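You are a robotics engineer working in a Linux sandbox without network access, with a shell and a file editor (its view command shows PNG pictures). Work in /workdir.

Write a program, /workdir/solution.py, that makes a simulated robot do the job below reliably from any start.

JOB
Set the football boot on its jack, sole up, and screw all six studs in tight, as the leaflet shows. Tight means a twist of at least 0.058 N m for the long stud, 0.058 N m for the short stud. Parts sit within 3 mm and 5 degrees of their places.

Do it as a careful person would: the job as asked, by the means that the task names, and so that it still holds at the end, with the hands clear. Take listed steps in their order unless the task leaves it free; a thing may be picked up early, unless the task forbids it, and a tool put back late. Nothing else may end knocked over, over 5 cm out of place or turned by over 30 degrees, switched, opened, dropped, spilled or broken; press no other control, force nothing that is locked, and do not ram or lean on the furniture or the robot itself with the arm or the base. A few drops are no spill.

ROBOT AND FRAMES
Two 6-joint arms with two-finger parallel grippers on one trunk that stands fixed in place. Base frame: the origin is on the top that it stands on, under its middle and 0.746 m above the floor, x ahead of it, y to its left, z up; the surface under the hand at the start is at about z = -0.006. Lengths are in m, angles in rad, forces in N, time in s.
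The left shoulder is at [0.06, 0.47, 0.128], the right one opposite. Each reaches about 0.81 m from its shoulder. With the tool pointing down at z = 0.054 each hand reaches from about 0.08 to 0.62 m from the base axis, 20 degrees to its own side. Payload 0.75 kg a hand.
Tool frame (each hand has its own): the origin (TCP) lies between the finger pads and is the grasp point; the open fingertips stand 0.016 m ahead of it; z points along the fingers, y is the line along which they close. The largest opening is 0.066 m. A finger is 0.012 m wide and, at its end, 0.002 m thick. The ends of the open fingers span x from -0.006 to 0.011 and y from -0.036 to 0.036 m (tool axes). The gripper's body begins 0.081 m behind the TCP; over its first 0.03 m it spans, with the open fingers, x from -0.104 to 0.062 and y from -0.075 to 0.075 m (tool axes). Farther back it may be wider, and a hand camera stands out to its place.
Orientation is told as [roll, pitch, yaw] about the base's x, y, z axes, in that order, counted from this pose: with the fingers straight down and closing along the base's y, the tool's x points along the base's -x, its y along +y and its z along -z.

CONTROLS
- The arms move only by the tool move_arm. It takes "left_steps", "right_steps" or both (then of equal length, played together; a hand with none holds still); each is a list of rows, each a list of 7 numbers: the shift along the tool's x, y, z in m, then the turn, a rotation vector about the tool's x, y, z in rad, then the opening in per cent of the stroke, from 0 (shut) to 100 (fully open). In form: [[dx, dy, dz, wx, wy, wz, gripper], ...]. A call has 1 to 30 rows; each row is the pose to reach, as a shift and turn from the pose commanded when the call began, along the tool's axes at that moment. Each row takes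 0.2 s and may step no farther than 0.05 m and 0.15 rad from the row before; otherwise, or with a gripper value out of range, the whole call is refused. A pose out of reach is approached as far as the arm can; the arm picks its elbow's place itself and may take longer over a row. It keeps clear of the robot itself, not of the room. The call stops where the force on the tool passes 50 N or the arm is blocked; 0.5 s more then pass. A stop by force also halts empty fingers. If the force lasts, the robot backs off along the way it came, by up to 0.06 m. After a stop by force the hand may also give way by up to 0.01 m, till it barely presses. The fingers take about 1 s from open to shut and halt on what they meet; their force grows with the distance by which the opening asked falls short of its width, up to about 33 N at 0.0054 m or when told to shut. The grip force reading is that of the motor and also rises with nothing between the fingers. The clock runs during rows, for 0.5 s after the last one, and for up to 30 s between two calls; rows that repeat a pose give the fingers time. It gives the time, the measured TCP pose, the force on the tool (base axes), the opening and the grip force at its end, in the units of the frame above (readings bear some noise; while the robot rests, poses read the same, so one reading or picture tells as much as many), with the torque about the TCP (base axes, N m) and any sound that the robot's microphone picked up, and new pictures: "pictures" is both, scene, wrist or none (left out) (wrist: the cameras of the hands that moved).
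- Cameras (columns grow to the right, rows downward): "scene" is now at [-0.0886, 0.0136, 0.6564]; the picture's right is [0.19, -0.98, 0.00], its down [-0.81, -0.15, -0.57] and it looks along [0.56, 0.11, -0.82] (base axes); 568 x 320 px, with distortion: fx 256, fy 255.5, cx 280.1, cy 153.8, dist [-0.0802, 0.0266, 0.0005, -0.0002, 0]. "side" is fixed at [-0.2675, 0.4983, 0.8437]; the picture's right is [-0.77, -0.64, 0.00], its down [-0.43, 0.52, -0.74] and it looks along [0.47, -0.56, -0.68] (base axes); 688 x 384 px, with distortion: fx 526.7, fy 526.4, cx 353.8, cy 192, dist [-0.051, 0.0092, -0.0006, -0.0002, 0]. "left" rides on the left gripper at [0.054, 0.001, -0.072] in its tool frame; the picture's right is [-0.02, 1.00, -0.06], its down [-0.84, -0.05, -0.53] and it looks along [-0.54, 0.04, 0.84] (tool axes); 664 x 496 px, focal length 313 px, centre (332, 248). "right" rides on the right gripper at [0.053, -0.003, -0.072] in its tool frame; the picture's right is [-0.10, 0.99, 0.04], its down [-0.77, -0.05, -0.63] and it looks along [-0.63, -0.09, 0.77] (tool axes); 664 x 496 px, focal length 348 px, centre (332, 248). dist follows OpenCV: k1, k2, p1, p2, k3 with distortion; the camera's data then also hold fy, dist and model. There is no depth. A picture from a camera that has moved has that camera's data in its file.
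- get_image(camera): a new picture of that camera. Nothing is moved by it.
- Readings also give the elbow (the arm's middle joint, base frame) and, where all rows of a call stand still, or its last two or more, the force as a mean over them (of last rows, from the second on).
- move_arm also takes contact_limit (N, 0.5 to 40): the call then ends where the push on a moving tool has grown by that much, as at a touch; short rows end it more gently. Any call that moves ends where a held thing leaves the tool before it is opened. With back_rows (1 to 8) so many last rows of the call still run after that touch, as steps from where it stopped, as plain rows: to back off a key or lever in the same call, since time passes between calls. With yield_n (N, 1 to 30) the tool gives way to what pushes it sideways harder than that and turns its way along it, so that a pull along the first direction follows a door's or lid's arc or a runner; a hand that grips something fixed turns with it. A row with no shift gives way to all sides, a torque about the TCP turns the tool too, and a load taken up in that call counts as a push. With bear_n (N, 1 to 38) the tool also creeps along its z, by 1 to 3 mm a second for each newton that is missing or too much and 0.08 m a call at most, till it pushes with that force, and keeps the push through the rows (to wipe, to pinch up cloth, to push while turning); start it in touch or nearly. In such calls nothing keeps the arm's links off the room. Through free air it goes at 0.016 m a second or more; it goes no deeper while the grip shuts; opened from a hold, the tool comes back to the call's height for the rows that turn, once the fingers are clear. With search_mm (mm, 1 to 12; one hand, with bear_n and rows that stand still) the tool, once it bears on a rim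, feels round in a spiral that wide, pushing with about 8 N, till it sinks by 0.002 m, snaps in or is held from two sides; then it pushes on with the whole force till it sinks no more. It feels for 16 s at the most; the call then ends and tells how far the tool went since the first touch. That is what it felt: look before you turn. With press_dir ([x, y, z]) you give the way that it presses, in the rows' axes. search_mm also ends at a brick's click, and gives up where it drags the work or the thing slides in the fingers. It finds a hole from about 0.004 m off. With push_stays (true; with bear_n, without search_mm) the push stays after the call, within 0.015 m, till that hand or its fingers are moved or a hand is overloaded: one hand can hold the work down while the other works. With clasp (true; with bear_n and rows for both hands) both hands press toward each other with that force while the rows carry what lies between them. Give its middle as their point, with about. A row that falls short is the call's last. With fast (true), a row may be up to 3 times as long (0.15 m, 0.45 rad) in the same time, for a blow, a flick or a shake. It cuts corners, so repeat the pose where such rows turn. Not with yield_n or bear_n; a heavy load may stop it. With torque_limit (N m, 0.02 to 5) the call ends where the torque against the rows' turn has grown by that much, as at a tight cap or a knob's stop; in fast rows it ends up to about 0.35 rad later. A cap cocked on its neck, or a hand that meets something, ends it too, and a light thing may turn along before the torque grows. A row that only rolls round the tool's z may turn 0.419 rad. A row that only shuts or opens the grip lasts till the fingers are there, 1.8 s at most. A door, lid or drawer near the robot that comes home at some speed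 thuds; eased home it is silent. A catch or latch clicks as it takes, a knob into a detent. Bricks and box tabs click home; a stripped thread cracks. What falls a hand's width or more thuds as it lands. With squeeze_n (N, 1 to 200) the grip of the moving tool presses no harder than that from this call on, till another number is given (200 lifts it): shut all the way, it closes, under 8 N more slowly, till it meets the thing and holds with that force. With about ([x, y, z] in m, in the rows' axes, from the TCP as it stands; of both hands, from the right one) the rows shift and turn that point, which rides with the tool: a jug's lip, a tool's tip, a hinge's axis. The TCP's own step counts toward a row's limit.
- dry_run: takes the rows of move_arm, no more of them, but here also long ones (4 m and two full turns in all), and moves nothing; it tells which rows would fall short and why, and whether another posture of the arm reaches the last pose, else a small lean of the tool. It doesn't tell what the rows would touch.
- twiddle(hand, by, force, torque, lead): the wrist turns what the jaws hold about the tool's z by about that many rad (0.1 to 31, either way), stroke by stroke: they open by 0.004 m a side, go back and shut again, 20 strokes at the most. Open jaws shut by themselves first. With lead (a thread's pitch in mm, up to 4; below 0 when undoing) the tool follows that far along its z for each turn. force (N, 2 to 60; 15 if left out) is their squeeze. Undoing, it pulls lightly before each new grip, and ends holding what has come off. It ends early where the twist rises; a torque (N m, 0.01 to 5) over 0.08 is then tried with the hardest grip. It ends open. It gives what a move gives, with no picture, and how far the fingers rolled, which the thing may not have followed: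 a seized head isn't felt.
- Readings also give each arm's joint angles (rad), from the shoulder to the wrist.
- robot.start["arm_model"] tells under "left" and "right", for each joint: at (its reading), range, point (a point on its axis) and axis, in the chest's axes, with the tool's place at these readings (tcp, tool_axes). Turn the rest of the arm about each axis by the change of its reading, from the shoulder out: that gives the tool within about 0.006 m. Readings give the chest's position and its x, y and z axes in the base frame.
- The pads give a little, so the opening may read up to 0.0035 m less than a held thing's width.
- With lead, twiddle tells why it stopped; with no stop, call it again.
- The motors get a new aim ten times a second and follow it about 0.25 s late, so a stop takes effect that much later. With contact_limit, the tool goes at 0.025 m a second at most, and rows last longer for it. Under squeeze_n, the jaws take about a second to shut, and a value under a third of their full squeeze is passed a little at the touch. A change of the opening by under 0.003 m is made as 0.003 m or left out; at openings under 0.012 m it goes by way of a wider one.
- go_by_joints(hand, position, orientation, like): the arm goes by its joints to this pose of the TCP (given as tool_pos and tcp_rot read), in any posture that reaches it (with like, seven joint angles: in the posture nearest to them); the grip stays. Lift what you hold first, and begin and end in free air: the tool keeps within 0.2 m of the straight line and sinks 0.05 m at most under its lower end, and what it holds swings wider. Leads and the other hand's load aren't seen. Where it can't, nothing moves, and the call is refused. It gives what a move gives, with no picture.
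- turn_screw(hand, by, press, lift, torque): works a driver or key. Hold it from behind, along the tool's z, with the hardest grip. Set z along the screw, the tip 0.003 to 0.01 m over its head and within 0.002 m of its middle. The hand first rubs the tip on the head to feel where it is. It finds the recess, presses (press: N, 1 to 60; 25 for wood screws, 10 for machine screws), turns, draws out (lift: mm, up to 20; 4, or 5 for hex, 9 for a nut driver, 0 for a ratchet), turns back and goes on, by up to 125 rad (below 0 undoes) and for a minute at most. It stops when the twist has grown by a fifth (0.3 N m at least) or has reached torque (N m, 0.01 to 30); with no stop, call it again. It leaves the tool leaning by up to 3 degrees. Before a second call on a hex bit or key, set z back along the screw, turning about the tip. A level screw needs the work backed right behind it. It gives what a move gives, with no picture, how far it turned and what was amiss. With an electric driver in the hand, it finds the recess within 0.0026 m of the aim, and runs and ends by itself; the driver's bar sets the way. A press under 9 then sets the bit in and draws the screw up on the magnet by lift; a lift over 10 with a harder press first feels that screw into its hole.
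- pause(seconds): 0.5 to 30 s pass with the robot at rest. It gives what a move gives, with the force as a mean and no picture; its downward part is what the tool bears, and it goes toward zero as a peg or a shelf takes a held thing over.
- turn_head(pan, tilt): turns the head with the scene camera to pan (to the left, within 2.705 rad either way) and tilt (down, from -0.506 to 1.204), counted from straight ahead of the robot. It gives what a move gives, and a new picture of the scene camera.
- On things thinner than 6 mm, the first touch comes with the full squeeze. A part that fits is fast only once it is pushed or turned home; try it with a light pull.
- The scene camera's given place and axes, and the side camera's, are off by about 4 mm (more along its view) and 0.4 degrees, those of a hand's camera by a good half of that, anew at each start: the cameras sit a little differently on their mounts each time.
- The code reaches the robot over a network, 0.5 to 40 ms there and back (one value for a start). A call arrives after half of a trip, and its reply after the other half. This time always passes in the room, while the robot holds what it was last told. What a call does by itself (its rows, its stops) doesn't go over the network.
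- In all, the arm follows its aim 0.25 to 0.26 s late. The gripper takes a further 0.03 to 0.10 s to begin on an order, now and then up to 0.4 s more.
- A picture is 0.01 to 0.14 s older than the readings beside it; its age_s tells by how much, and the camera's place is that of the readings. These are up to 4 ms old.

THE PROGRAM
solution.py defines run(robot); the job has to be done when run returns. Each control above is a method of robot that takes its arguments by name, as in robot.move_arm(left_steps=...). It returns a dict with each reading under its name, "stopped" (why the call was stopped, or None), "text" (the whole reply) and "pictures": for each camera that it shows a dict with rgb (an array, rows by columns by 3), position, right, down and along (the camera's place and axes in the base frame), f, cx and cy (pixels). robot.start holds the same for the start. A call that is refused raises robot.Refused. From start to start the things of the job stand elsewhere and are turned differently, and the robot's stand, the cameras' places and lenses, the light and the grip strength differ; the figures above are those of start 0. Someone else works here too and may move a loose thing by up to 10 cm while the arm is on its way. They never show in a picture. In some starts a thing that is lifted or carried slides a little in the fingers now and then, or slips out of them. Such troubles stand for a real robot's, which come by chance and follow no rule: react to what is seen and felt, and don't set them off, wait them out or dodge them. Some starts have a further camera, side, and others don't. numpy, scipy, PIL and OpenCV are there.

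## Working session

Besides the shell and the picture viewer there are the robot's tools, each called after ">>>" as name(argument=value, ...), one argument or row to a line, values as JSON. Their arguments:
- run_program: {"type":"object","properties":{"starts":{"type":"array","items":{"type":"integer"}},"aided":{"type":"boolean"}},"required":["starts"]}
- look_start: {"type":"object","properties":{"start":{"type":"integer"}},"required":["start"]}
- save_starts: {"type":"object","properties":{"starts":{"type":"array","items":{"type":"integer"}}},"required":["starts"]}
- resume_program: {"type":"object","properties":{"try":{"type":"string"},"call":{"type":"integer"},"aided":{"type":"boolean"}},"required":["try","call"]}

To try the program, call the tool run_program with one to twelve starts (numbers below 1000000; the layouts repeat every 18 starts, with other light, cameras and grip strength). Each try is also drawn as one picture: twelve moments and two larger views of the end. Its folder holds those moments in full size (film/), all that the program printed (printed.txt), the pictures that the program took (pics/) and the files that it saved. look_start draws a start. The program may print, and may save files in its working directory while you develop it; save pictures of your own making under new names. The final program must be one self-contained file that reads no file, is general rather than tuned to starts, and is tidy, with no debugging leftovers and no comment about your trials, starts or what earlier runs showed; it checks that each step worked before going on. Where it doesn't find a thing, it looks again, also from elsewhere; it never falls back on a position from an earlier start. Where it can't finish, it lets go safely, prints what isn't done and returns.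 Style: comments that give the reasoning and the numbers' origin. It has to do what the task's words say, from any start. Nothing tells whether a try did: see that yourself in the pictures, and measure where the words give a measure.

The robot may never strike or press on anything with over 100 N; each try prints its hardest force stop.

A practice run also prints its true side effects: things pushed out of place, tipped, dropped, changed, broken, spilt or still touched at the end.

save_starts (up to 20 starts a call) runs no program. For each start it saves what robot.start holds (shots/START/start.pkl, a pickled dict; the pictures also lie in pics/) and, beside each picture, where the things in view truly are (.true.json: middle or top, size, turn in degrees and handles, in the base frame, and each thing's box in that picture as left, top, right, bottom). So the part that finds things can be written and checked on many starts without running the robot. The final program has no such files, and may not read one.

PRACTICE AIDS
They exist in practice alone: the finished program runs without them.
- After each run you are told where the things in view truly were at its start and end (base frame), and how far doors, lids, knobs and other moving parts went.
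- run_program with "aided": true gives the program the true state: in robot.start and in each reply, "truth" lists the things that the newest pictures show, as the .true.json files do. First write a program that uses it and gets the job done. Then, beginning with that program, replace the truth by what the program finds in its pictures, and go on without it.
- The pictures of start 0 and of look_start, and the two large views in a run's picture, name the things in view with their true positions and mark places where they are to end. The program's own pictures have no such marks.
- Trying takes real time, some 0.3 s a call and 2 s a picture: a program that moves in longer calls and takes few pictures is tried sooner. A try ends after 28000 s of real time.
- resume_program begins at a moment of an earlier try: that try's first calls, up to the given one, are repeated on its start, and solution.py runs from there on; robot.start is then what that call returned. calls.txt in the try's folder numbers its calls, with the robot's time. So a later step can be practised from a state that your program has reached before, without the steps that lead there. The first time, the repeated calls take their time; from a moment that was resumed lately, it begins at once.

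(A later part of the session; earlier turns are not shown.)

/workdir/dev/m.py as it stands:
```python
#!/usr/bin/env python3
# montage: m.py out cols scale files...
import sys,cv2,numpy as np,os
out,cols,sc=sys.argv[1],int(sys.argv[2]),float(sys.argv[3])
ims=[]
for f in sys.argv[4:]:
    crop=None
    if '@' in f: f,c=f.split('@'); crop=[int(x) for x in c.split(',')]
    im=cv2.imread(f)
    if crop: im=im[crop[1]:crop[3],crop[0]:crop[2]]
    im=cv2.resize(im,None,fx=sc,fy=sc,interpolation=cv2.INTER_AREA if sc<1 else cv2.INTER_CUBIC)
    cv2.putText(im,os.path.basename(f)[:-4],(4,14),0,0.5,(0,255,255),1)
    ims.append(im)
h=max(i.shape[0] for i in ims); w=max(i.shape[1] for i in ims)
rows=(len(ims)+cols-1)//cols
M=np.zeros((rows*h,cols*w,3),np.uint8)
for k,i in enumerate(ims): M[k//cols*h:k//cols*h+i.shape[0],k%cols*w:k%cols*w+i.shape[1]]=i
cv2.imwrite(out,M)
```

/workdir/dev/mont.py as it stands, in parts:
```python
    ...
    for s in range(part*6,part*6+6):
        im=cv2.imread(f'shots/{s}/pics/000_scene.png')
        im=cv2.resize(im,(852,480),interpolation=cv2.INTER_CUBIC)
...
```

View /workdir/runs/097_start333/film.png

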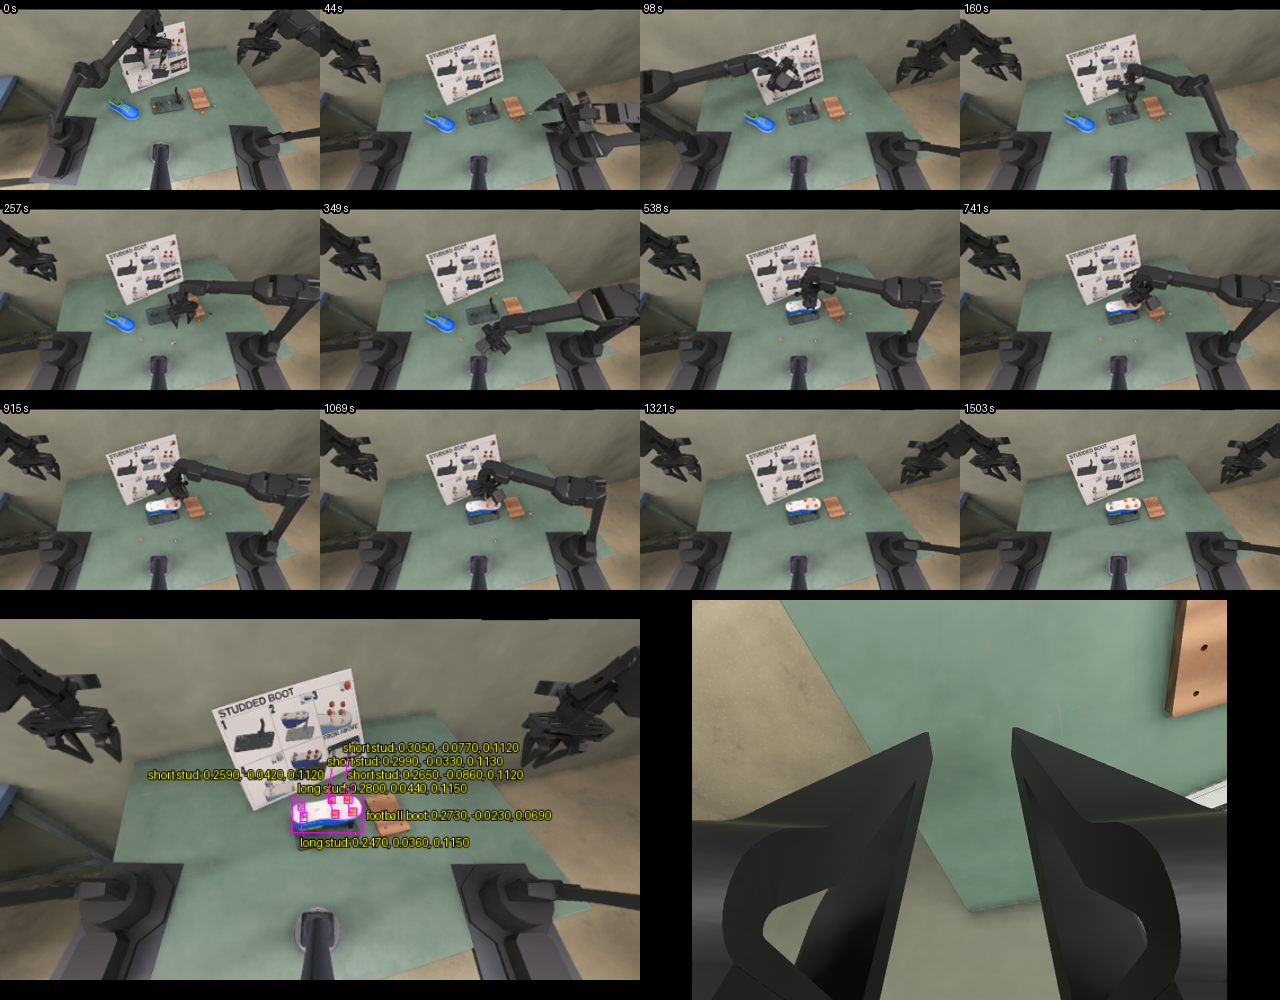

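```bash
cd /workdir && rm -f dev/v.png; F=""; for s in $(seq 326 337); do f=$(ls runs/097_start$s/pics/*.png | sort -V | tail -1); echo $f $(ls runs/097_start$s/pics/*.png | wc -l); F="$F $f"; done; python3 dev/m.py dev/v.png 4 0.5 $F; tail -12 runs/097_start326/calls.txt | cut -c1-220
```

```text
runs/097_start326/pics/871_left.png 84
runs/097_start327/pics/955_right.png 101
runs/097_start328/pics/842_left.png 79
runs/097_start329/pics/876_left.png 86
runs/097_start330/pics/985_left.png 101
runs/097_start331/pics/983_left.png 82
runs/097_start332/pics/936_left.png 84
runs/097_start333/pics/1005_left.png 96
runs/097_start334/pics/927_left.png 103
runs/097_start335/pics/880_left.png 88
runs/097_start336/pics/934_left.png 100
runs/097_start337/pics/881_left.png 95
804 1311.3 s move_arm
805 1312.3 s move_arm
806 1313.2 s move_arm
807 1314.9 s move_arm
808 1319.6 s move_arm
809 1321.1 s move_arm
810 1321.1 s get_image
811 1323.2 s move_arm
812 1323.2 s get_image
813 1326.5 s move_arm
814 1326.5 s get_image
815 1330.6 s move_arm
```

View /workdir/dev/v.png

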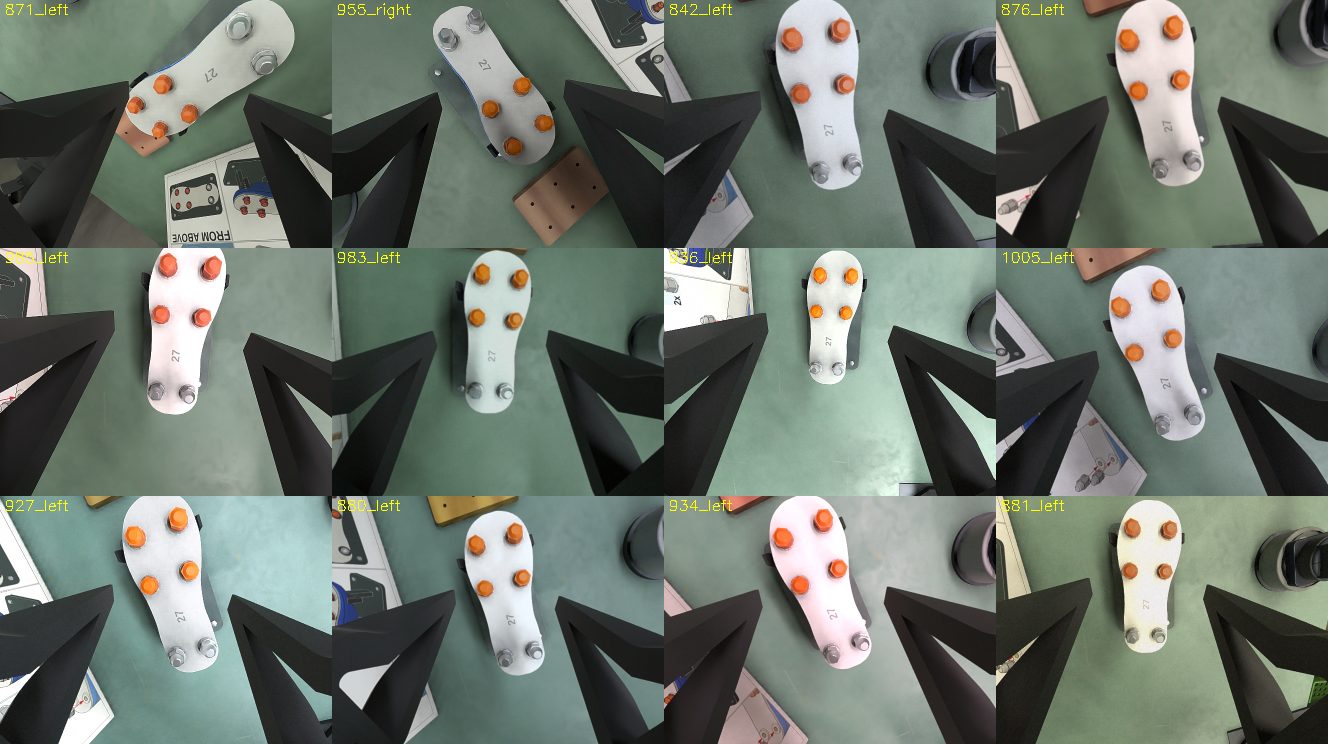

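```bash
cd /workdir && grep -nEi "\b(trial|tries|earlier|debug|todo|fixme|run [0-9]|start [0-9]|starts|practice|practise|aided|layout)\b" solution.py | cut -c1-160; echo ---; grep -n "print(" solution.py; echo ---; sed -n 1,50p solution.py; echo ...; cat src/90_run.py | grep -vE "^\s*(note|checkpoint)\("; for s in $(seq 326 337); do echo -n "$s scene pics: "; ls runs/097_start$s/pics/ | grep scene.png | sed 's/_scene.png//' | tr '\n' ' '; echo; done
```

```text
380:    def settle(self, goal, point=(0, 0, 0), within=1.0 * MM, along=1.5 * MM, tries=5):
387:        for _ in range(tries):
947:        starts = rows[np.argsort(-score(rows, 0.02))[:4]]
949:                               [0.012, 0.012, 0.05], 10) for start in starts), key=itemgetter(1))
1122:        starts = [(*place, roll, 0, way) for roll in rolls for way in np.radians(np.arange(0, 360, 60))]
1123:        rough = sorted((climb(score, start, spread, 5, 25) for start in starts), key=itemgetter(1))
1208:        trial = varied(boot, change[None])[0]
1209:        tilt = np.cross(trial[:3, 2], expected[:3, 2])
1210:        return np.r_[(view.project(carry(trial, places)) - pixels).ravel() / 0.4, tilt / lean]
1534:        self.setbacks = 0       # failed tries at the present step
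2281:    arm.settle(tool, arm.held[:3, 3], tries=2)
2455:    # The socket's lead-in takes a tip that is a millimetre or two off; later tries go round.
2726:def keep_trying(shop, step, *arguments, tries=8):
2727:    for count in range(tries):
2740:        keep_trying(shop, mount_boot, tries=12)
2766:        survey(shop, keep_trying(shop, Workshop.get_bearings, tries=3))
2775:            keep_trying(shop, withdraw, arm, tries=3)
---
2768:        print("Done: the boot sits on its jack and all six studs are tight.")
2770:        print(f"Not done, because {trouble}: the boot is {'' if shop.seated else 'not '}on its jack, "
2777:            print(f"The {arm.side} hand is not clear, because {trouble}.")
---
"""Set the football boot on its jack, sole up, and screw its six studs in tight."""

import contextlib
import functools
import itertools
import math
from operator import itemgetter

import cv2
import numpy as np
from scipy import ndimage
from scipy.linalg import block_diag
from scipy.optimize import least_squares
from scipy.spatial.transform import Rotation

MM = 0.001
UP = np.array([0.0, 0.0, 1.0])
LEVEL = np.eye(3)[:2]
RANDOM = np.random.default_rng(0)


class Trouble(Exception):
    """A step did not work; the message says which."""


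# ---------------------------------------------------------------- geometry
# A pose is a 4 x 4 matrix that takes a thing's own frame into the base frame.

def unit(v):
    v = np.asarray(v, float)
    return v / np.maximum(np.linalg.norm(v, axis=-1, keepdims=True), 1e-12)


def length(v):
    return float(np.linalg.norm(v))


def rot_y(angle):
    c, s = math.cos(angle), math.sin(angle)
    return np.array([[c, 0, s], [0, 1, 0], [-s, 0, c]])


def rot_z(angle):
    c, s = math.cos(angle), math.sin(angle)
    return np.array([[c, -s, 0], [s, c, 0], [0, 0, 1]])


def turn(vector):
    return Rotation.from_rotvec(vector).as_matrix()

...
# ------------------------------------------------------------------ the job

def clear_jack(shop):
    """Lay out the studs that the boot would cover, or that lie awkwardly."""
    find_missing(shop)
    settled = []
    for _ in range(20):
        stud = next((stud for stud in shop.studs if stud not in settled), None)
        if stud is None:
            break
        if is_handy(shop, stud) or not move_stud(shop, stud):
            settled.append(stud)
    # One that a second search does not turn up may be hidden by the boot itself.
    if len(shop.studs) < len(KINDS) and not shop.setbacks:
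        raise Trouble("a stud is not to be seen")


def take_stock(shop):
    """After a mishap: fingers that meet have lost their load; a stud still held is laid down."""
    for arm in shop.arms:
        if not arm.opening and arm.grip(0) < 0.003:
            arm.grip(ASTRIDE)
            shop.in_hand = None
        if shop.in_hand and arm.held is not None:
            lay_down(shop, arm)


def keep_trying(shop, step, *arguments, tries=8):
    for count in range(tries):
        shop.setbacks = count
        try:
            take_stock(shop)
            return step(shop, *arguments)
        except (Trouble, shop.robot.Refused) as trouble:
            reason = trouble
    raise Trouble(reason)


def work(shop):
    if not shop.seated:
        keep_trying(shop, clear_jack)
        keep_trying(shop, mount_boot, tries=12)
    for kind in KINDS[sum(stud.tight for stud in shop.studs):]:
        keep_trying(shop, fit_stud, kind)
    keep_trying(shop, square_boot)


def withdraw(shop, arm):
    """Set down on the table what the hand may still hold, and take it out of the way."""
    if arm.held is not None:
        solids, balls = Solids(shop.things()), np.vstack([hand_balls(OPEN), arm.load])
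        height = shop.bench.table + np.max(balls[:, 2] + balls[:, 3]) + MM
        rows = grid(np.arange(0.1, 0.45, 0.04), np.arange(-0.5, 0.5, 0.04), range(6)).reshape(-1, 3)
        choice = cheapest((length(tool - arm.tool) + arm.effort([tool, raised(tool, 0.05)], solids, balls),
                           tool) for tool in flat_poses(rows, height) @ pose(rot_y(math.pi)))
        if choice is None:
            raise Trouble("there is no free place on the table")
        arm.travel(raised(choice[0], 0.05))
        arm.line(choice[0], 0.005, free=False)
        arm.grip(OPEN)
        arm.line(raised(arm.tool, 0.08))
    arm.park()


def run(robot):
    shop = Workshop(robot)
    try:
        survey(shop, keep_trying(shop, Workshop.get_bearings, tries=3))
        work(shop)
        print("Done: the boot sits on its jack and all six studs are tight.")
    except Trouble as trouble:
        print(f"Not done, because {trouble}: the boot is {'' if shop.seated else 'not '}on its jack, "
              f"and {len(KINDS) - sum(stud.tight for stud in shop.studs)} studs are not tight.")
    shop.in_hand = None     # it need no longer be laid where it is easy to fetch
    for arm in sorted(shop.arms, key=lambda arm: arm.held is not None):
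        try:
            keep_trying(shop, withdraw, arm, tries=3)
        except Trouble as trouble:
            print(f"The {arm.side} hand is not clear, because {trouble}.")
326 scene pics: 000 004 
327 scene pics: 000 003 101 
328 scene pics: 000 004 
329 scene pics: 000 003 
330 scene pics: 000 003 083 
331 scene pics: 000 004 
332 scene pics: 000 004 
333 scene pics: 000 004 134 
334 scene pics: 000 004 072 
335 scene pics: 000 004 
336 scene pics: 000 004 090 
337 scene pics: 000 004 082 
```

>>> run_program(
  starts=[338,339,340,341,342,343,344,345,346,347,348,349],
)

```text
start 338: the program ran to its end; ended at 1466 s after 892 calls; force stops 0; side effects: none; picture: runs/098_start338/film.png
truly, at the start (base frame, m): football boot middle [0.236, 0.244, 0.035], turned 175.0 degrees; long stud middle [0.315, -0.022, 0.003], turned 5.0 degrees; long stud middle [0.193, -0.117, 0.003], turned 5.0 degrees; short stud middle [0.254, -0.109, 0.003], turned -33.0 degrees; short stud middle [0.373, -0.169, 0.003], turned -127.0 degrees; short stud middle [0.177, -0.019, 0.003], turned -110.0 degrees; short stud middle [0.258, 0.103, 0.003], turned -75.0 degrees; leaflet middle [0.524, -0.055, 0.128], turned -95.0 degrees
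truly, at the end (base frame, m): football boot middle [0.239, -0.001, 0.066], turned -97.0 degrees; long stud middle [0.234, 0.065, 0.113], turned 44.0 degrees; long stud middle [0.268, 0.061, 0.113], turned 149.0 degrees; short stud middle [0.25, -0.063, 0.11], turned -102.0 degrees; short stud middle [0.209, -0.058, 0.11], turned 142.0 degrees; short stud middle [0.259, -0.019, 0.11], turned 41.0 degrees; short stud middle [0.219, -0.014, 0.11], turned -139.0 degrees
Done: the boot sits on its jack and all six studs are tight.

start 339: the program ran to its end; ended at 1359 s after 844 calls; force stops 0; side effects: none; picture: runs/098_start339/film.png
truly, at the start (base frame, m): football boot middle [0.155, 0.234, 0.038], turned -175.0 degrees; long stud middle [0.184, -0.168, 0.006], turned -51.0 degrees; long stud middle [0.414, -0.069, 0.006], turned 37.0 degrees; short stud middle [0.228, -0.29, 0.006], turned 100.0 degrees; short stud middle [0.269, 0.0, 0.016], turned -180.0 degrees; short stud middle [0.336, 0.09, 0.006], turned -157.0 degrees; short stud middle [0.221, -0.112, 0.006], turned 48.0 degrees; leaflet middle [0.532, 0.055, 0.131], turned -84.0 degrees
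truly, at the end (base frame, m): football boot middle [0.247, 0.024, 0.069], turned -83.0 degrees; long stud middle [0.227, 0.086, 0.115], turned 78.0 degrees; long stud middle [0.261, 0.09, 0.115], turned 81.0 degrees; short stud middle [0.274, -0.033, 0.113], turned -147.0 degrees; short stud middle [0.231, 0.007, 0.113], turned 81.0 degrees; short stud middle [0.272, 0.012, 0.113], turned -66.0 degrees; short stud middle [0.233, -0.038, 0.113], turned -137.0 degrees
Done: the boot sits on its jack and all six studs are tight.

start 340: the program ran to its end; ended at 1318 s after 825 calls; force stops 0; side effects: none; picture: runs/098_start340/film.png
truly, at the start (base frame, m): football boot middle [0.265, 0.266, 0.036], turned -132.0 degrees; long stud middle [0.223, 0.044, 0.005], turned -34.0 degrees; long stud middle [0.171, -0.087, 0.005], turned 53.0 degrees; short stud middle [0.434, -0.137, 0.005], turned -119.0 degrees; short stud middle [0.276, 0.085, 0.014], turned 164.0 degrees; short stud middle [0.421, 0.127, 0.005], turned -69.0 degrees; short stud middle [0.33, -0.224, 0.005], turned 38.0 degrees; leaflet middle [0.605, 0.098, 0.13], turned -87.0 degrees
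truly, at the end (base frame, m): football boot middle [0.291, 0.079, 0.066], turned -88.0 degrees; long stud middle [0.309, 0.142, 0.111], turned -3.0 degrees; long stud middle [0.276, 0.141, 0.111], turned 24.0 degrees; short stud middle [0.312, 0.021, 0.108], turned -109.0 degrees; short stud middle [0.313, 0.065, 0.109], turned -2.0 degrees; short stud middle [0.274, 0.063, 0.109], turned 126.0 degrees; short stud middle [0.272, 0.02, 0.108], turned 140.0 degrees
Done: the boot sits on its jack and all six studs are tight.

start 341: the program ran to its end; ended at 1361 s after 850 calls; force stops 0; side effects: none; picture: runs/098_start341/film.png
truly, at the start (base frame, m): football boot middle [0.173, 0.209, 0.033], turned -134.0 degrees; long stud middle [0.094, -0.102, 0.001], turned 89.0 degrees; long stud middle [0.127, -0.245, 0.001], turned -179.0 degrees; short stud middle [0.372, 0.034, 0.001], turned 112.0 degrees; short stud middle [0.091, -0.159, 0.001], turned -101.0 degrees; short stud middle [0.163, 0.009, 0.001], turned 109.0 degrees; short stud middle [0.161, -0.268, 0.001], turned -127.0 degrees
truly, at the end (base frame, m): football boot middle [0.242, 0.015, 0.064], turned -99.0 degrees; long stud middle [0.274, 0.075, 0.11], turned -40.0 degrees; long stud middle [0.24, 0.081, 0.11], turned -7.0 degrees; short stud middle [0.251, -0.047, 0.107], turned 103.0 degrees; short stud middle [0.211, -0.041, 0.107], turned -2.0 degrees; short stud middle [0.262, -0.004, 0.108], turned -173.0 degrees; short stud middle [0.222, 0.003, 0.108], turned 118.0 degrees
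Done: the boot sits on its jack and all six studs are tight.

start 342: the program ran to its end; ended at 1420 s after 887 calls; force stops 0; side effects: none; picture: runs/098_start342/film.png
truly, at the start (base frame, m): football boot middle [0.278, 0.179, 0.034], turned -162.0 degrees; long stud middle [0.246, -0.271, 0.002], turned -180.0 degrees; long stud middle [0.353, -0.266, 0.002], turned 103.0 degrees; short stud middle [0.303, 0.022, 0.011], turned 146.0 degrees; short stud middle [0.208, -0.091, 0.002], turned 4.0 degrees; short stud middle [0.258, -0.305, 0.002], turned -148.0 degrees; short stud middle [0.328, -0.31, 0.002], turned -128.0 degrees; leaflet middle [0.494, -0.037, 0.127], turned -77.0 degrees
truly, at the end (base frame, m): football boot middle [0.263, -0.016, 0.066], turned -78.0 degrees; long stud middle [0.238, 0.045, 0.112], turned -81.0 degrees; long stud middle [0.271, 0.052, 0.112], turned -27.0 degrees; short stud middle [0.249, -0.035, 0.11], turned -66.0 degrees; short stud middle [0.254, -0.079, 0.109], turned 14.0 degrees; short stud middle [0.289, -0.026, 0.109], turned -91.0 degrees; short stud middle [0.295, -0.071, 0.109], turned 78.0 degrees
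Done: the boot sits on its jack and all six studs are tight.

start 343: the program ran to its end; ended at 1371 s after 871 calls; force stops 0; side effects: none; picture: runs/098_start343/film.png
truly, at the start (base frame, m): football boot middle [0.365, 0.205, 0.028], turned 166.0 degrees; long stud middle [0.23, -0.145, -0.003], turned 159.0 degrees; long stud middle [0.444, 0.109, -0.003], turned 175.0 degrees; short stud middle [0.306, 0.016, 0.007], turned 74.0 degrees; short stud middle [0.21, -0.217, -0.003], turned 19.0 degrees; short stud middle [0.223, -0.004, -0.003], turned -59.0 degrees; short stud middle [0.475, 0.043, -0.003], turned 160.0 degrees; leaflet middle [0.605, 0.038, 0.123], turned -91.0 degrees
truly, at the end (base frame, m): football boot middle [0.329, 0.04, 0.058], turned -89.0 degrees; long stud middle [0.348, 0.101, 0.101], turned 69.0 degrees; long stud middle [0.316, 0.101, 0.101], turned -162.0 degrees; short stud middle [0.35, 0.026, 0.1], turned 9.0 degrees; short stud middle [0.309, -0.017, 0.099], turned -171.0 degrees; short stud middle [0.347, -0.017, 0.099], turned -60.0 degrees; short stud middle [0.311, 0.025, 0.1], turned -161.0 degrees
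Done: the boot sits on its jack and all six studs are tight.

start 344: the program ran to its end; ended at 1331 s after 851 calls; force stops 0; side effects: none; picture: runs/098_start344/film.png
truly, at the start (base frame, m): football boot middle [0.244, 0.239, 0.035], turned 150.0 degrees; long stud middle [0.143, 0.042, 0.003], turned 59.0 degrees; long stud middle [0.261, -0.28, 0.003], turned 76.0 degrees; short stud middle [0.107, -0.066, 0.003], turned -162.0 degrees; short stud middle [0.322, -0.028, 0.003], turned 168.0 degrees; short stud middle [0.294, -0.166, 0.003], turned 3.0 degrees; short stud middle [0.144, -0.25, 0.003], turned 143.0 degrees; leaflet middle [0.486, -0.096, 0.128], turned -107.0 degrees
truly, at the end (base frame, m): football boot middle [0.246, 0.004, 0.065], turned -105.0 degrees; long stud middle [0.25, 0.067, 0.11], turned -114.0 degrees; long stud middle [0.282, 0.059, 0.11], turned -121.0 degrees; short stud middle [0.263, -0.017, 0.108], turned 84.0 degrees; short stud middle [0.21, -0.048, 0.107], turned -8.0 degrees; short stud middle [0.225, -0.006, 0.108], turned -160.0 degrees; short stud middle [0.249, -0.058, 0.107], turned -16.0 degrees
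Done: the boot sits on its jack and all six studs are tight.

start 345: the program ran to its end; ended at 27 s after 14 calls; force stops 0; side effects: none; picture: runs/098_start345/film.png
truly, at the start (base frame, m): football boot middle [0.241, 0.068, 0.035], turned -172.0 degrees; long stud middle [0.208, -0.017, 0.004], turned 18.0 degrees; long stud middle [0.294, -0.23, 0.004], turned 125.0 degrees; short stud middle [0.348, -0.079, 0.004], turned -94.0 degrees; short stud middle [0.35, -0.211, 0.004], turned -153.0 degrees; short stud middle [0.343, -0.126, 0.004], turned -113.0 degrees; short stud middle [0.125, -0.242, 0.004], turned 139.0 degrees; leaflet middle [0.551, -0.174, 0.129], turned -99.0 degrees
truly, at the end (base frame, m): football boot middle [0.241, 0.068, 0.035], turned -172.0 degrees; long stud middle [0.208, -0.017, 0.004], turned 18.0 degrees; long stud middle [0.294, -0.23, 0.004], turned 125.0 degrees; short stud middle [0.348, -0.079, 0.004], turned -94.0 degrees; short stud middle [0.35, -0.211, 0.004], turned -153.0 degrees; short stud middle [0.343, -0.126, 0.004], turned -113.0 degrees; short stud middle [0.125, -0.242, 0.004], turned 139.0 degrees
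Not done, because the right arm was stopped at the end of its reach: the boot is not on its jack, and 6 studs are not tight.
The right hand is not clear, because the right arm was stopped at the end of its reach.

start 346: the program ran to its end; ended at 1534 s after 907 calls; force stops 0; side effects: none; picture: runs/098_start346/film.png
truly, at the start (base frame, m): football boot middle [0.157, 0.244, 0.038], turned -111.0 degrees; long stud middle [0.295, 0.054, 0.004], turned 122.0 degrees; long stud middle [0.34, -0.04, 0.004], turned -82.0 degrees; short stud middle [0.153, 0.032, 0.004], turned 70.0 degrees; short stud middle [0.384, -0.156, 0.004], turned -48.0 degrees; short stud middle [0.298, 0.141, 0.004], turned -5.0 degrees; short stud middle [0.253, -0.081, 0.004], turned -77.0 degrees; leaflet middle [0.503, 0.044, 0.129], turned -76.0 degrees
truly, at the end (base frame, m): football boot middle [0.227, 0.027, 0.069], turned -83.0 degrees; long stud middle [0.206, 0.09, 0.117], turned 94.0 degrees; long stud middle [0.241, 0.095, 0.117], turned 39.0 degrees; short stud middle [0.254, -0.032, 0.114], turned 53.0 degrees; short stud middle [0.213, -0.037, 0.114], turned 64.0 degrees; short stud middle [0.211, 0.009, 0.114], turned -96.0 degrees; short stud middle [0.252, 0.014, 0.114], turned 45.0 degrees
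Done: the boot sits on its jack and all six studs are tight.

start 347: the program ran to its end; ended at 1411 s after 886 calls; force stops 0; side effects: none; picture: runs/098_start347/film.png
truly, at the start (base frame, m): football boot middle [0.266, 0.287, 0.04], turned -173.0 degrees; long stud middle [0.381, 0.026, 0.007], turned 169.0 degrees; long stud middle [0.19, 0.124, 0.017], turned -145.0 degrees; short stud middle [0.126, -0.032, 0.007], turned 146.0 degrees; short stud middle [0.265, 0.103, 0.017], turned 157.0 degrees; short stud middle [0.16, -0.157, 0.007], turned -97.0 degrees; short stud middle [0.208, 0.093, 0.017], turned -9.0 degrees
truly, at the end (base frame, m): football boot middle [0.221, 0.074, 0.072], turned -83.0 degrees; long stud middle [0.235, 0.142, 0.119], turned 108.0 degrees; long stud middle [0.2, 0.137, 0.119], turned -59.0 degrees; short stud middle [0.207, 0.01, 0.116], turned 38.0 degrees; short stud middle [0.205, 0.056, 0.117], turned -132.0 degrees; short stud middle [0.248, 0.015, 0.117], turned 23.0 degrees; short stud middle [0.246, 0.061, 0.117], turned 115.0 degrees
Done: the boot sits on its jack and all six studs are tight.

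start 348: the program ran to its end; ended at 1415 s after 840 calls; force stops 0; side effects: none; picture: runs/098_start348/film.png
truly, at the start (base frame, m): football boot middle [0.233, 0.288, 0.029], turned -157.0 degrees; long stud middle [0.306, -0.076, -0.002], turned -85.0 degrees; long stud middle [0.189, 0.12, -0.002], turned 96.0 degrees; short stud middle [0.417, -0.075, -0.002], turned 46.0 degrees; short stud middle [0.151, -0.025, -0.002], turned 93.0 degrees; short stud middle [0.314, 0.139, -0.001], turned 179.0 degrees; short stud middle [0.291, 0.024, 0.007], turned 60.0 degrees
truly, at the end (base frame, m): football boot middle [0.274, 0.044, 0.058], turned -96.0 degrees; long stud middle [0.269, 0.106, 0.102], turned -11.0 degrees; long stud middle [0.301, 0.102, 0.102], turned 175.0 degrees; short stud middle [0.247, -0.01, 0.1], turned 107.0 degrees; short stud middle [0.285, -0.015, 0.1], turned 93.0 degrees; short stud middle [0.255, 0.031, 0.1], turned -20.0 degrees; short stud middle [0.293, 0.027, 0.1], turned -169.0 degrees
Done: the boot sits on its jack and all six studs are tight.

start 349: the program ran to its end; ended at 1485 s after 888 calls; force stops 0; side effects: none; picture: runs/098_start349/film.png
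truly, at the start (base frame, m): football boot middle [0.287, 0.248, 0.032], turned -110.0 degrees; long stud middle [0.265, -0.012, 0.001], turned -67.0 degrees; long stud middle [0.237, 0.04, 0.001], turned 105.0 degrees; short stud middle [0.224, -0.047, 0.001], turned -122.0 degrees; short stud middle [0.47, -0.179, 0.001], turned 62.0 degrees; short stud middle [0.286, 0.102, 0.01], turned 49.0 degrees; short stud middle [0.483, -0.114, 0.001], turned -61.0 degrees; leaflet middle [0.612, 0.173, 0.126], turned -80.0 degrees
truly, at the end (base frame, m): football boot middle [0.318, 0.058, 0.061], turned -84.0 degrees; long stud middle [0.299, 0.118, 0.105], turned -31.0 degrees; long stud middle [0.331, 0.121, 0.105], turned -143.0 degrees; short stud middle [0.302, 0.042, 0.103], turned -42.0 degrees; short stud middle [0.304, -0.001, 0.102], turned 81.0 degrees; short stud middle [0.341, 0.046, 0.103], turned 174.0 degrees; short stud middle [0.342, 0.003, 0.102], turned 70.0 degrees
Done: the boot sits on its jack and all six studs are tight.
```

```bash
cd /workdir; cat runs/098_start345/calls.txt; ls runs/098_start345/pics; cat src/20_arm.py
```

```text
1 1.6 s move_arm
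2 3.1 s move_arm
3 4.3 s turn_head
4 8.4 s move_arm
5 8.4 s get_image
6 15.4 s move_arm
7 16.9 s move_arm
8 16.9 s get_image
9 21.3 s move_arm
10 24.4 s move_arm
11 25.2 s move_arm
12 25.9 s move_arm
13 26.7 s move_arm
14 27.4 s move_arm
000_left.json
000_left.png
000_right.json
000_right.png
000_scene.json
000_scene.png
000_side.json
000_side.png
003_scene.json
003_scene.png
005_right.json
005_right.png
009_right.json
009_right.png
# -------------------------------------------------------------------- arms

# How far each joint's command must lead it before it moves (rad), from slow to-and-fro steps.
FRICTION = np.array([3.5, 10.5, 6.5, 2.5, 1.5, 6.0]) * 0.001
NO_LOAD = np.zeros((0, 4))


class Arm:
    """One arm, steered by where its tool truly is.

    The joints read wrong by constant offsets, and the two long links bend a little with
    reach; `errors` holds these (6 + 2 numbers) and the camera's error on its bracket (6).
    A command must also lead the reading by the joint's sag and friction.
    """

    def __init__(self, robot, side, obstacles):
        self.robot, self.side, self.obstacles = robot, side, obstacles
        self.other = None         # the other arm
        self.opening = OPEN
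        self.held = None          # the pose of what is held, in the tool frame,
        self.load = NO_LOAD       # and balls round it
        self.free_twists = [0.13] * 5       # read while rolling freely; at first, the usual value
        self.read(robot.start)
        self.forget_command()
        self.forget_errors()

    def read(self, reply):
        self.reply = reply
        axes = Rotation.from_euler("xyz", reply[self.side + "_tcp_rot"]).as_matrix()
        self.as_read = pose(axes @ np.diag([-1, 1, -1]), reply[self.side + "_tool_pos"])
        self.q_read = joints_for(self.side, self.as_read)
        self.width = reply[self.side + "_width"]

    def forget_command(self):
        """The robot has moved its command by itself: count on from where the arm is."""
        self.command, self.sag = self.q_read.copy(), np.zeros(6)

    def forget_errors(self):
        """Till they are known, the margin that is kept free on the way has to cover them."""
        self.errors, self.margin = np.zeros(14), 0.03

    @staticmethod
    def joint_error(q, errors):
        outer = FOREARM * math.sin(q[1] + q[2])
        reach = UPPER_ARM * math.sin(q[1] + CRANK) + outer
        return errors[:6] + [0, errors[6] * (reach - 0.4), errors[7] * (outer - 0.28), 0, 0, 0]

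    @property
    def q(self):
        return self.q_read + self.joint_error(self.q_read, self.errors)

    @property
    def tool(self):
        return tool_pose(self.side, self.q)

    def send(self, commands, **options):
        """Play joint commands as rows; gives the reason if the robot stopped them."""
        for first in range(0, len(commands), 30):
            part = commands[first:first + 30]
            back = inverse(tool_pose(self.side, self.command))
            ways = [back @ tool_pose(self.side, q) for q in part]
            grip = min(100.0, 100 * self.opening / OPEN)
            rows = [[*map(float, way[:3, 3]), *map(float, turn_of(way)), grip] for way in ways]
            self.read(self.robot.move_arm(**{self.side + "_steps": rows}, **options))
            self.other.read(self.reply)     # it sags when it is handed a load
            self.command = part[-1]
            if self.reply["stopped"]:
                self.forget_command()
                return self.reply["stopped"]
            if "out of reach" in self.reply["text"]:
                # Such a row ends the call too, but the command keeps its lead on the arm.
                self.command = self.q_read + self.sag
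                return "stopped at the end of its reach"
        return None

    def follow(self, path, free=True, **options):
        """Go through these true joint angles. In free air, the lag that is left tells the sag."""
        before = last = self.q_read
        lead = np.clip(self.command - self.q_read - self.sag, -FRICTION, FRICTION)
        commands = []
        for q in path:
            wanted = q - self.joint_error(q - self.errors[:6], self.errors)
            # Steps of 3 mrad and more take up all the friction; smaller ones only a share.
            lead = np.clip(lead + (wanted - last) * FRICTION / 0.0015, -FRICTION, FRICTION)
            commands.append(wanted + self.sag + lead)
            last = wanted
        stopped = self.send(commands + commands[-1:], **options)
        if free and not stopped:
            lead, moved = self.command - self.q_read - self.sag, self.q_read - before
            expected = np.where(np.abs(moved) > 0.002, self.command - last - self.sag,
                                np.clip(lead, -FRICTION, FRICTION))
            self.sag += 0.8 * (lead - expected)
        return stopped

    def through(self, tools, **options):
        path = [joints_for(self.side, tool) for tool in tools]
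        if np.abs(np.diff([self.q] + path, axis=0)).max() > 0.5:
            raise Trouble(f"the {self.side} arm cannot go straight from here")
        stopped = self.follow(path, **options)
        if stopped:
            raise Trouble(f"the {self.side} arm was {stopped}")

    def line(self, goal, step=0.015, **options):
        self.through(straight(self.tool, goal, step), **options)

    def press_along(self, tools, force):
        """Go down till the tool bears with this force, and keep that up through these poses."""
        down = [float(part) for part in -self.as_read[2, :3]]
        self.through([self.tool] * 6 + tools + tools[-1:] * 5, free=False, bear_n=force, press_dir=down)
        # The command has crept down too, to some 17 mm below where it would carry the load.
        aim = tool_pose(self.side, self.command - self.sag)
        self.command = joints_for(self.side, raised(aim, self.as_read[2, 3] - 0.017 - aim[2, 3]))
        self.sag = np.zeros(6)

    def settle(self, goal, point=(0, 0, 0), within=1.0 * MM, along=1.5 * MM, tries=5):
        """Bring a point of the tool frame to where the goal pose has it; gives the miss.

        The wrist has far less friction than shoulder and elbow, so it alone makes the last
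        corrections across the tool, at the price of a fraction of a degree.
        """
        target, sag = carry(goal, point), self.sag.copy()
        for _ in range(tries):
            # Lag that no sag explains means touch: asking for more would only press harder.
            self.sag = np.clip(self.sag, sag - 0.01, sag + 0.01)
            tool = self.tool
            miss = tool[:3, :3].T @ (target - carry(tool, point))
            if abs(miss[2]) > along or length(turn_of(inverse(tool) @ goal)) > 0.03:
                self.line(goal)
            elif length(miss[:2]) > within:
                self.swing(miss, point)
            else:
                break
        return target - carry(self.tool, point)

    def swing(self, by, point):
        """Move a point across the tool (tool axes) by turning the hand about the wrist."""
        swing = turn(np.array([-by[1], by[0], 0]) / (HAND + point[2]))
        self.through([self.tool @ pose(swing, -HAND * UP) @ shift(HAND * UP)])

    def roll(self, by):
        """Turn the last joint alone; such rows may be 0.419 rad long."""
        parts = np.linspace(0, by, math.ceil(abs(by) / 0.41) + 1)[1:]
        return self.send([self.command + part * np.eye(6)[5] for part in parts])

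    def force(self, way):
        """The force against a push along this way as read, the joints' friction included."""
        return float(-way @ self.reply[self.side + "_wrist_force"])

    def twist(self):
        """The torque against a forward roll as read, the joint's own friction included."""
        return float(-self.as_read[:3, 2] @ self.reply[self.side + "_wrist_torque"])

    def grip(self, opening, squeeze=200):
        """Work the fingers; gives their width. Their jolt frees the joints, so the push that
        friction was holding back is eased first."""
        lead = np.clip(self.command - self.q_read - self.sag, -FRICTION, FRICTION)
        self.opening = opening
        if opening:
            self.held, self.load = None, NO_LOAD
        self.send([self.q_read + self.sag + 0.3 * lead] * 2, squeeze_n=squeeze)
        return self.width

    def hold(self, held, balls):
        self.held, self.load = held, moved_balls(held, balls)

    def placing(self, frame):
        """The tool pose that brings what is held to this pose."""
        return frame @ inverse(self.held)

    def effort(self, tools, solids, balls):
        """How awkward these tool poses are; infinite if one is out of reach or touches."""
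        joints = [joints_for(self.side, tool) for tool in tools]
        if all(in_range(q) for q in joints) and all(
                self.clearance(q, solids, balls) > 0 for q in joints):
            return max(map(awkwardness, joints))
        return math.inf

    def clearance(self, q, solids, balls):
        """The least gap between the solids and this arm with these balls on its tool."""
        elbow, wrist, tool = chain(self.side, q)
        links = np.vstack([np.linspace(elbow, wrist, 7), 0.7 * elbow + 0.3 * SHOULDER[self.side]])
        gaps = solids.distance(np.vstack([carry(tool, balls[:, :3]), links]))
        return float(np.min(gaps - np.r_[balls[:, 3], [0.045] * len(links)]))

    def surroundings(self, opening):
        return Solids(self.obstacles(self)), np.vstack([hand_balls(opening), self.load])

    def solids(self, q):
        """This arm and its load as an obstacle to the other."""
        elbow, wrist, tool = chain(self.side, q)
        half, load = self.width / 2, self.load[:, :3]
        return [rod(SHOULDER[self.side], elbow, 0.05), rod(elbow, wrist, 0.045),
                box(tool, load.min(0, initial=0), load.max(0, initial=0)),
                box(tool, [-0.04, -0.04, -0.24], [0.04, 0.04, -0.08], 0.02),
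                box(tool, [-0.106, -0.03, -0.16], [0.065, 0.03, -0.06]),
                box(tool, [-0.036, -0.077, -0.12], [0.036, 0.077, -0.06]),
                box(tool, [-0.024, -half - 0.03, -0.06], [0.033, half + 0.03, -0.02]),
                box(tool, [-0.012, -half - 0.015, -0.02], [0.021, half + 0.015, 0.016])]

    def route(self, goal, margin, flare):
        """Joint-space corners of a clear way to the goal, or None. Next to an end that is itself
        tighter than the margin, the way need only open out by `flare` for each m."""
        solids, balls = self.surroundings(self.opening or self.width)
        start = self.q
        ends = [(q, self.clearance(q, solids, balls) - MM) for q in (start, goal)]

        def room(q):
            """How far the arm may go from here without a new test; 0 if it is too tight here."""
            needed = min(margin, *(gap + flare * span(q, end) for end, gap in ends))
            gap = self.clearance(q, solids, balls)
            return 0 if gap < needed else max(gap - needed / 2, 2 * MM)

        def open_way(a, b):
            pieces = [(a, b)]
            for a, b in pieces:
                middle = (a + b) / 2
                free = room(middle)
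                if not free:
                    return False
                pieces += [(a, middle), (middle, b)] if span(a, b) > 2 * free else []
            return True

        def span(a, b):
            # About the farthest that any part of the arm goes: each joint's lever, in m.
            return float(np.abs(b - a) @ [0.5, 0.5, 0.4, 0.2, 0.2, 0.11])

        def shortened(corners):
            last = next(k for k in reversed(range(len(corners)))
                        if k < 2 or open_way(corners[0], corners[k]))
            return corners[:1] + (shortened(corners[last:]) if last else [])

        if open_way(start, goal):
            return [start, goal]
        # Two trees of ways grow from the ends, by short steps and by long ones, till they meet.
        trees = [[[start]], [[goal]]]
        for attempt in range(600):
            own, other = trees[attempt % 2], trees[1 - attempt % 2]
            if attempt % 4 < 2:
                tool = tool_pose(self.side, own[RANDOM.integers(len(own))][-1])
                q = joints_for(self.side, shift(RANDOM.normal(0.03 * UP, 0.025)) @ tool
                               @ pose(turn(RANDOM.normal(0, 0.08, 3))))
            else:
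                q = start + (goal - start) * RANDOM.uniform(-0.1, 1.1)
                q += min(1.0, 0.15 + attempt / 200) * RANDOM.normal(0, [0.5, 0.3, 0.4, 0.7, 0.5, 0.9])
                q[1:3] -= RANDOM.uniform(0, 0.25, 2)        # there is more room higher up
            q = np.clip(q, LOWEST, HIGHEST)
            branch = min(own, key=lambda path: span(path[-1], q))
            if not (room(q) and open_way(branch[-1], q)):
                continue
            own.append(branch + [q])
            for facing in sorted(other, key=lambda path: span(path[-1], q))[:3]:
                if open_way(q, facing[-1]):
                    corners = own[-1] + facing[::-1]
                    return shortened(corners[::-1] if attempt % 2 else corners)
        return None

    def rows_between(self, a, b):
        """Joint angles on the way from a to b, spaced as rows may be, and closer near things."""
        fine = np.linspace(a, b, 101)
        steps = np.diff([tool_pose(self.side, q) for q in fine], axis=0)
        # Rows needed for each fine step, with room under the limits of 0.05 m and 0.15 rad.
        rows = np.maximum(np.linalg.norm(steps[:, :3, 3], axis=1) / 0.034,
                          np.linalg.norm(steps[:, :3, :3], axis=(1, 2)) / 2 ** 0.5 / 0.115)
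        rows = np.maximum(rows, np.abs(b - a).max() / 100 / 0.25)
        # The arm cuts corners, and a stop takes a row's time, so both shrink with the row.
        solids, balls = self.surroundings(self.opening or self.width)
        gaps = np.array([self.clearance(q, solids, balls) for q in fine[2::4]])
        rows = np.r_[0, np.cumsum(rows / np.clip(gaps / 0.04, 0.25, 1).repeat(4))]
        marks = np.linspace(0, rows[-1], math.ceil(rows[-1] + 1e-6) + 1)
        marks[0] = 0.3 * marks[1]       # a short first row takes up the friction
        return [a + (b - a) * part for part in np.interp(marks, rows, np.linspace(0, 1, 101))]

    def travel(self, goal, opening=None):
        """Go to a tool pose by a clear way; the fingers narrow before it or widen after it."""
        if opening and opening < self.opening:
            self.grip(opening)
        q = joints_for(self.side, goal)
        reached = length(tool_pose(self.side, q) - goal) < MM
        corners = reached and (self.route(q, self.margin, 0.2) or self.route(q, self.margin / 2, 0.04))
        if not corners:
            raise Trouble(f"the {self.side} arm finds no clear way")
        stopped = self.follow([q for leg in zip(corners, corners[1:]) for q in self.rows_between(*leg)])
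        if stopped:
            raise Trouble(f"the {self.side} arm was {stopped}")
        # A slanting approach from more than the fingers' spare room would land on the work.
        if length((goal - self.tool)[:2, 3]) > 6 * MM:
            self.line(goal)
        if opening and opening > self.opening:
            self.grip(opening)

    def park(self):
        """Out to its own side, where it hides nothing and is in nobody's way."""
        place = SHOULDER[self.side] + [0.24, 0, 0.14]
        if length(self.tool[:3, 3] - place) > 0.04:
            self.travel(pose(np.diag([-1.0, 1, -1]), place))
```

View /workdir/runs/098_start345/film.png

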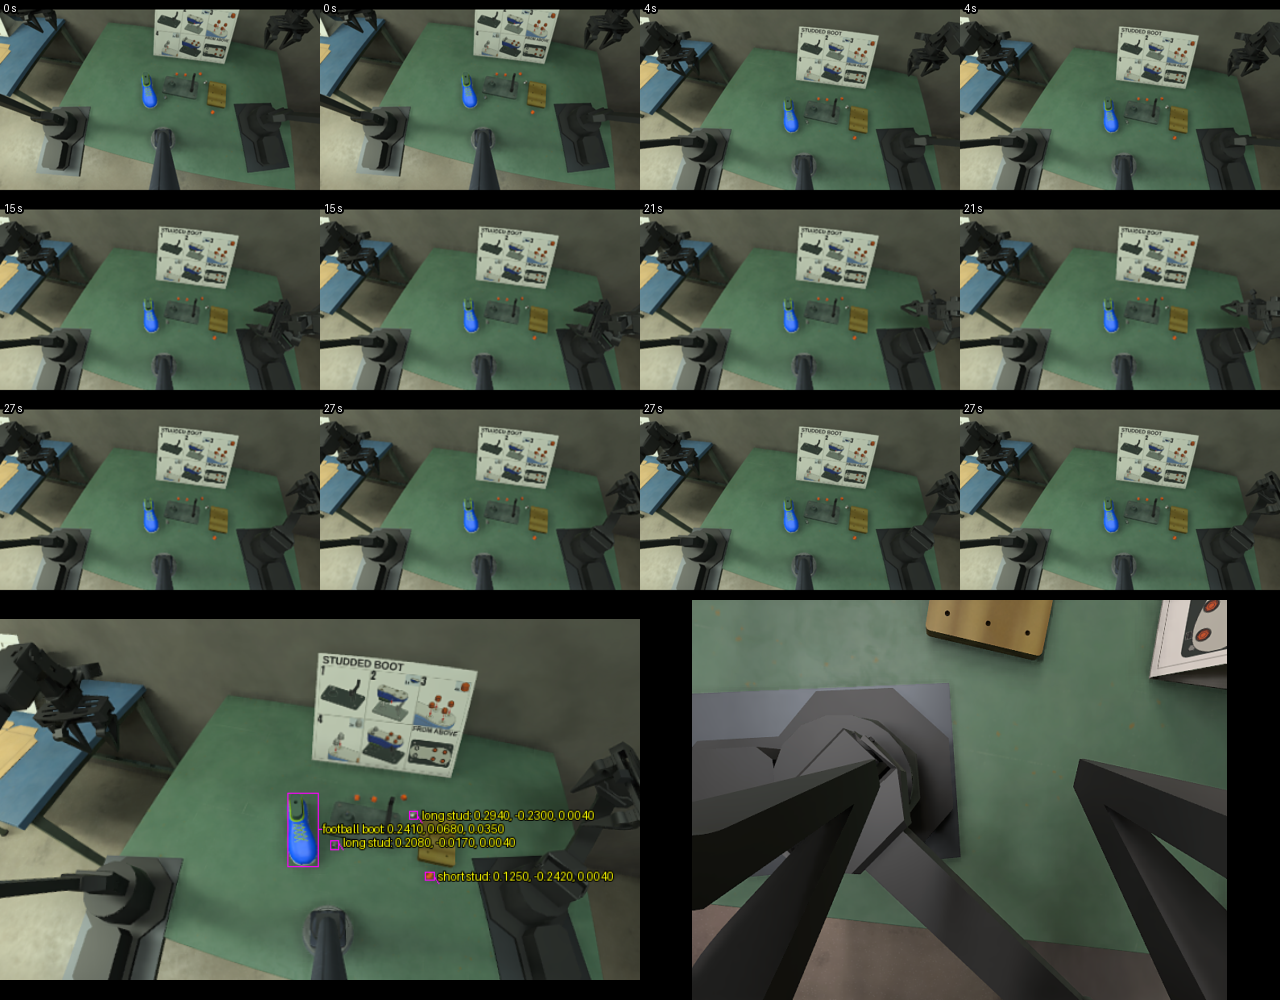

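>>> save_starts(
  starts=[345],
)

```text
shots/345: start.pkl, pics/000_scene.true.json, pics/000_right.true.json, pics/000_left.true.json, pics/000_side.true.json
```

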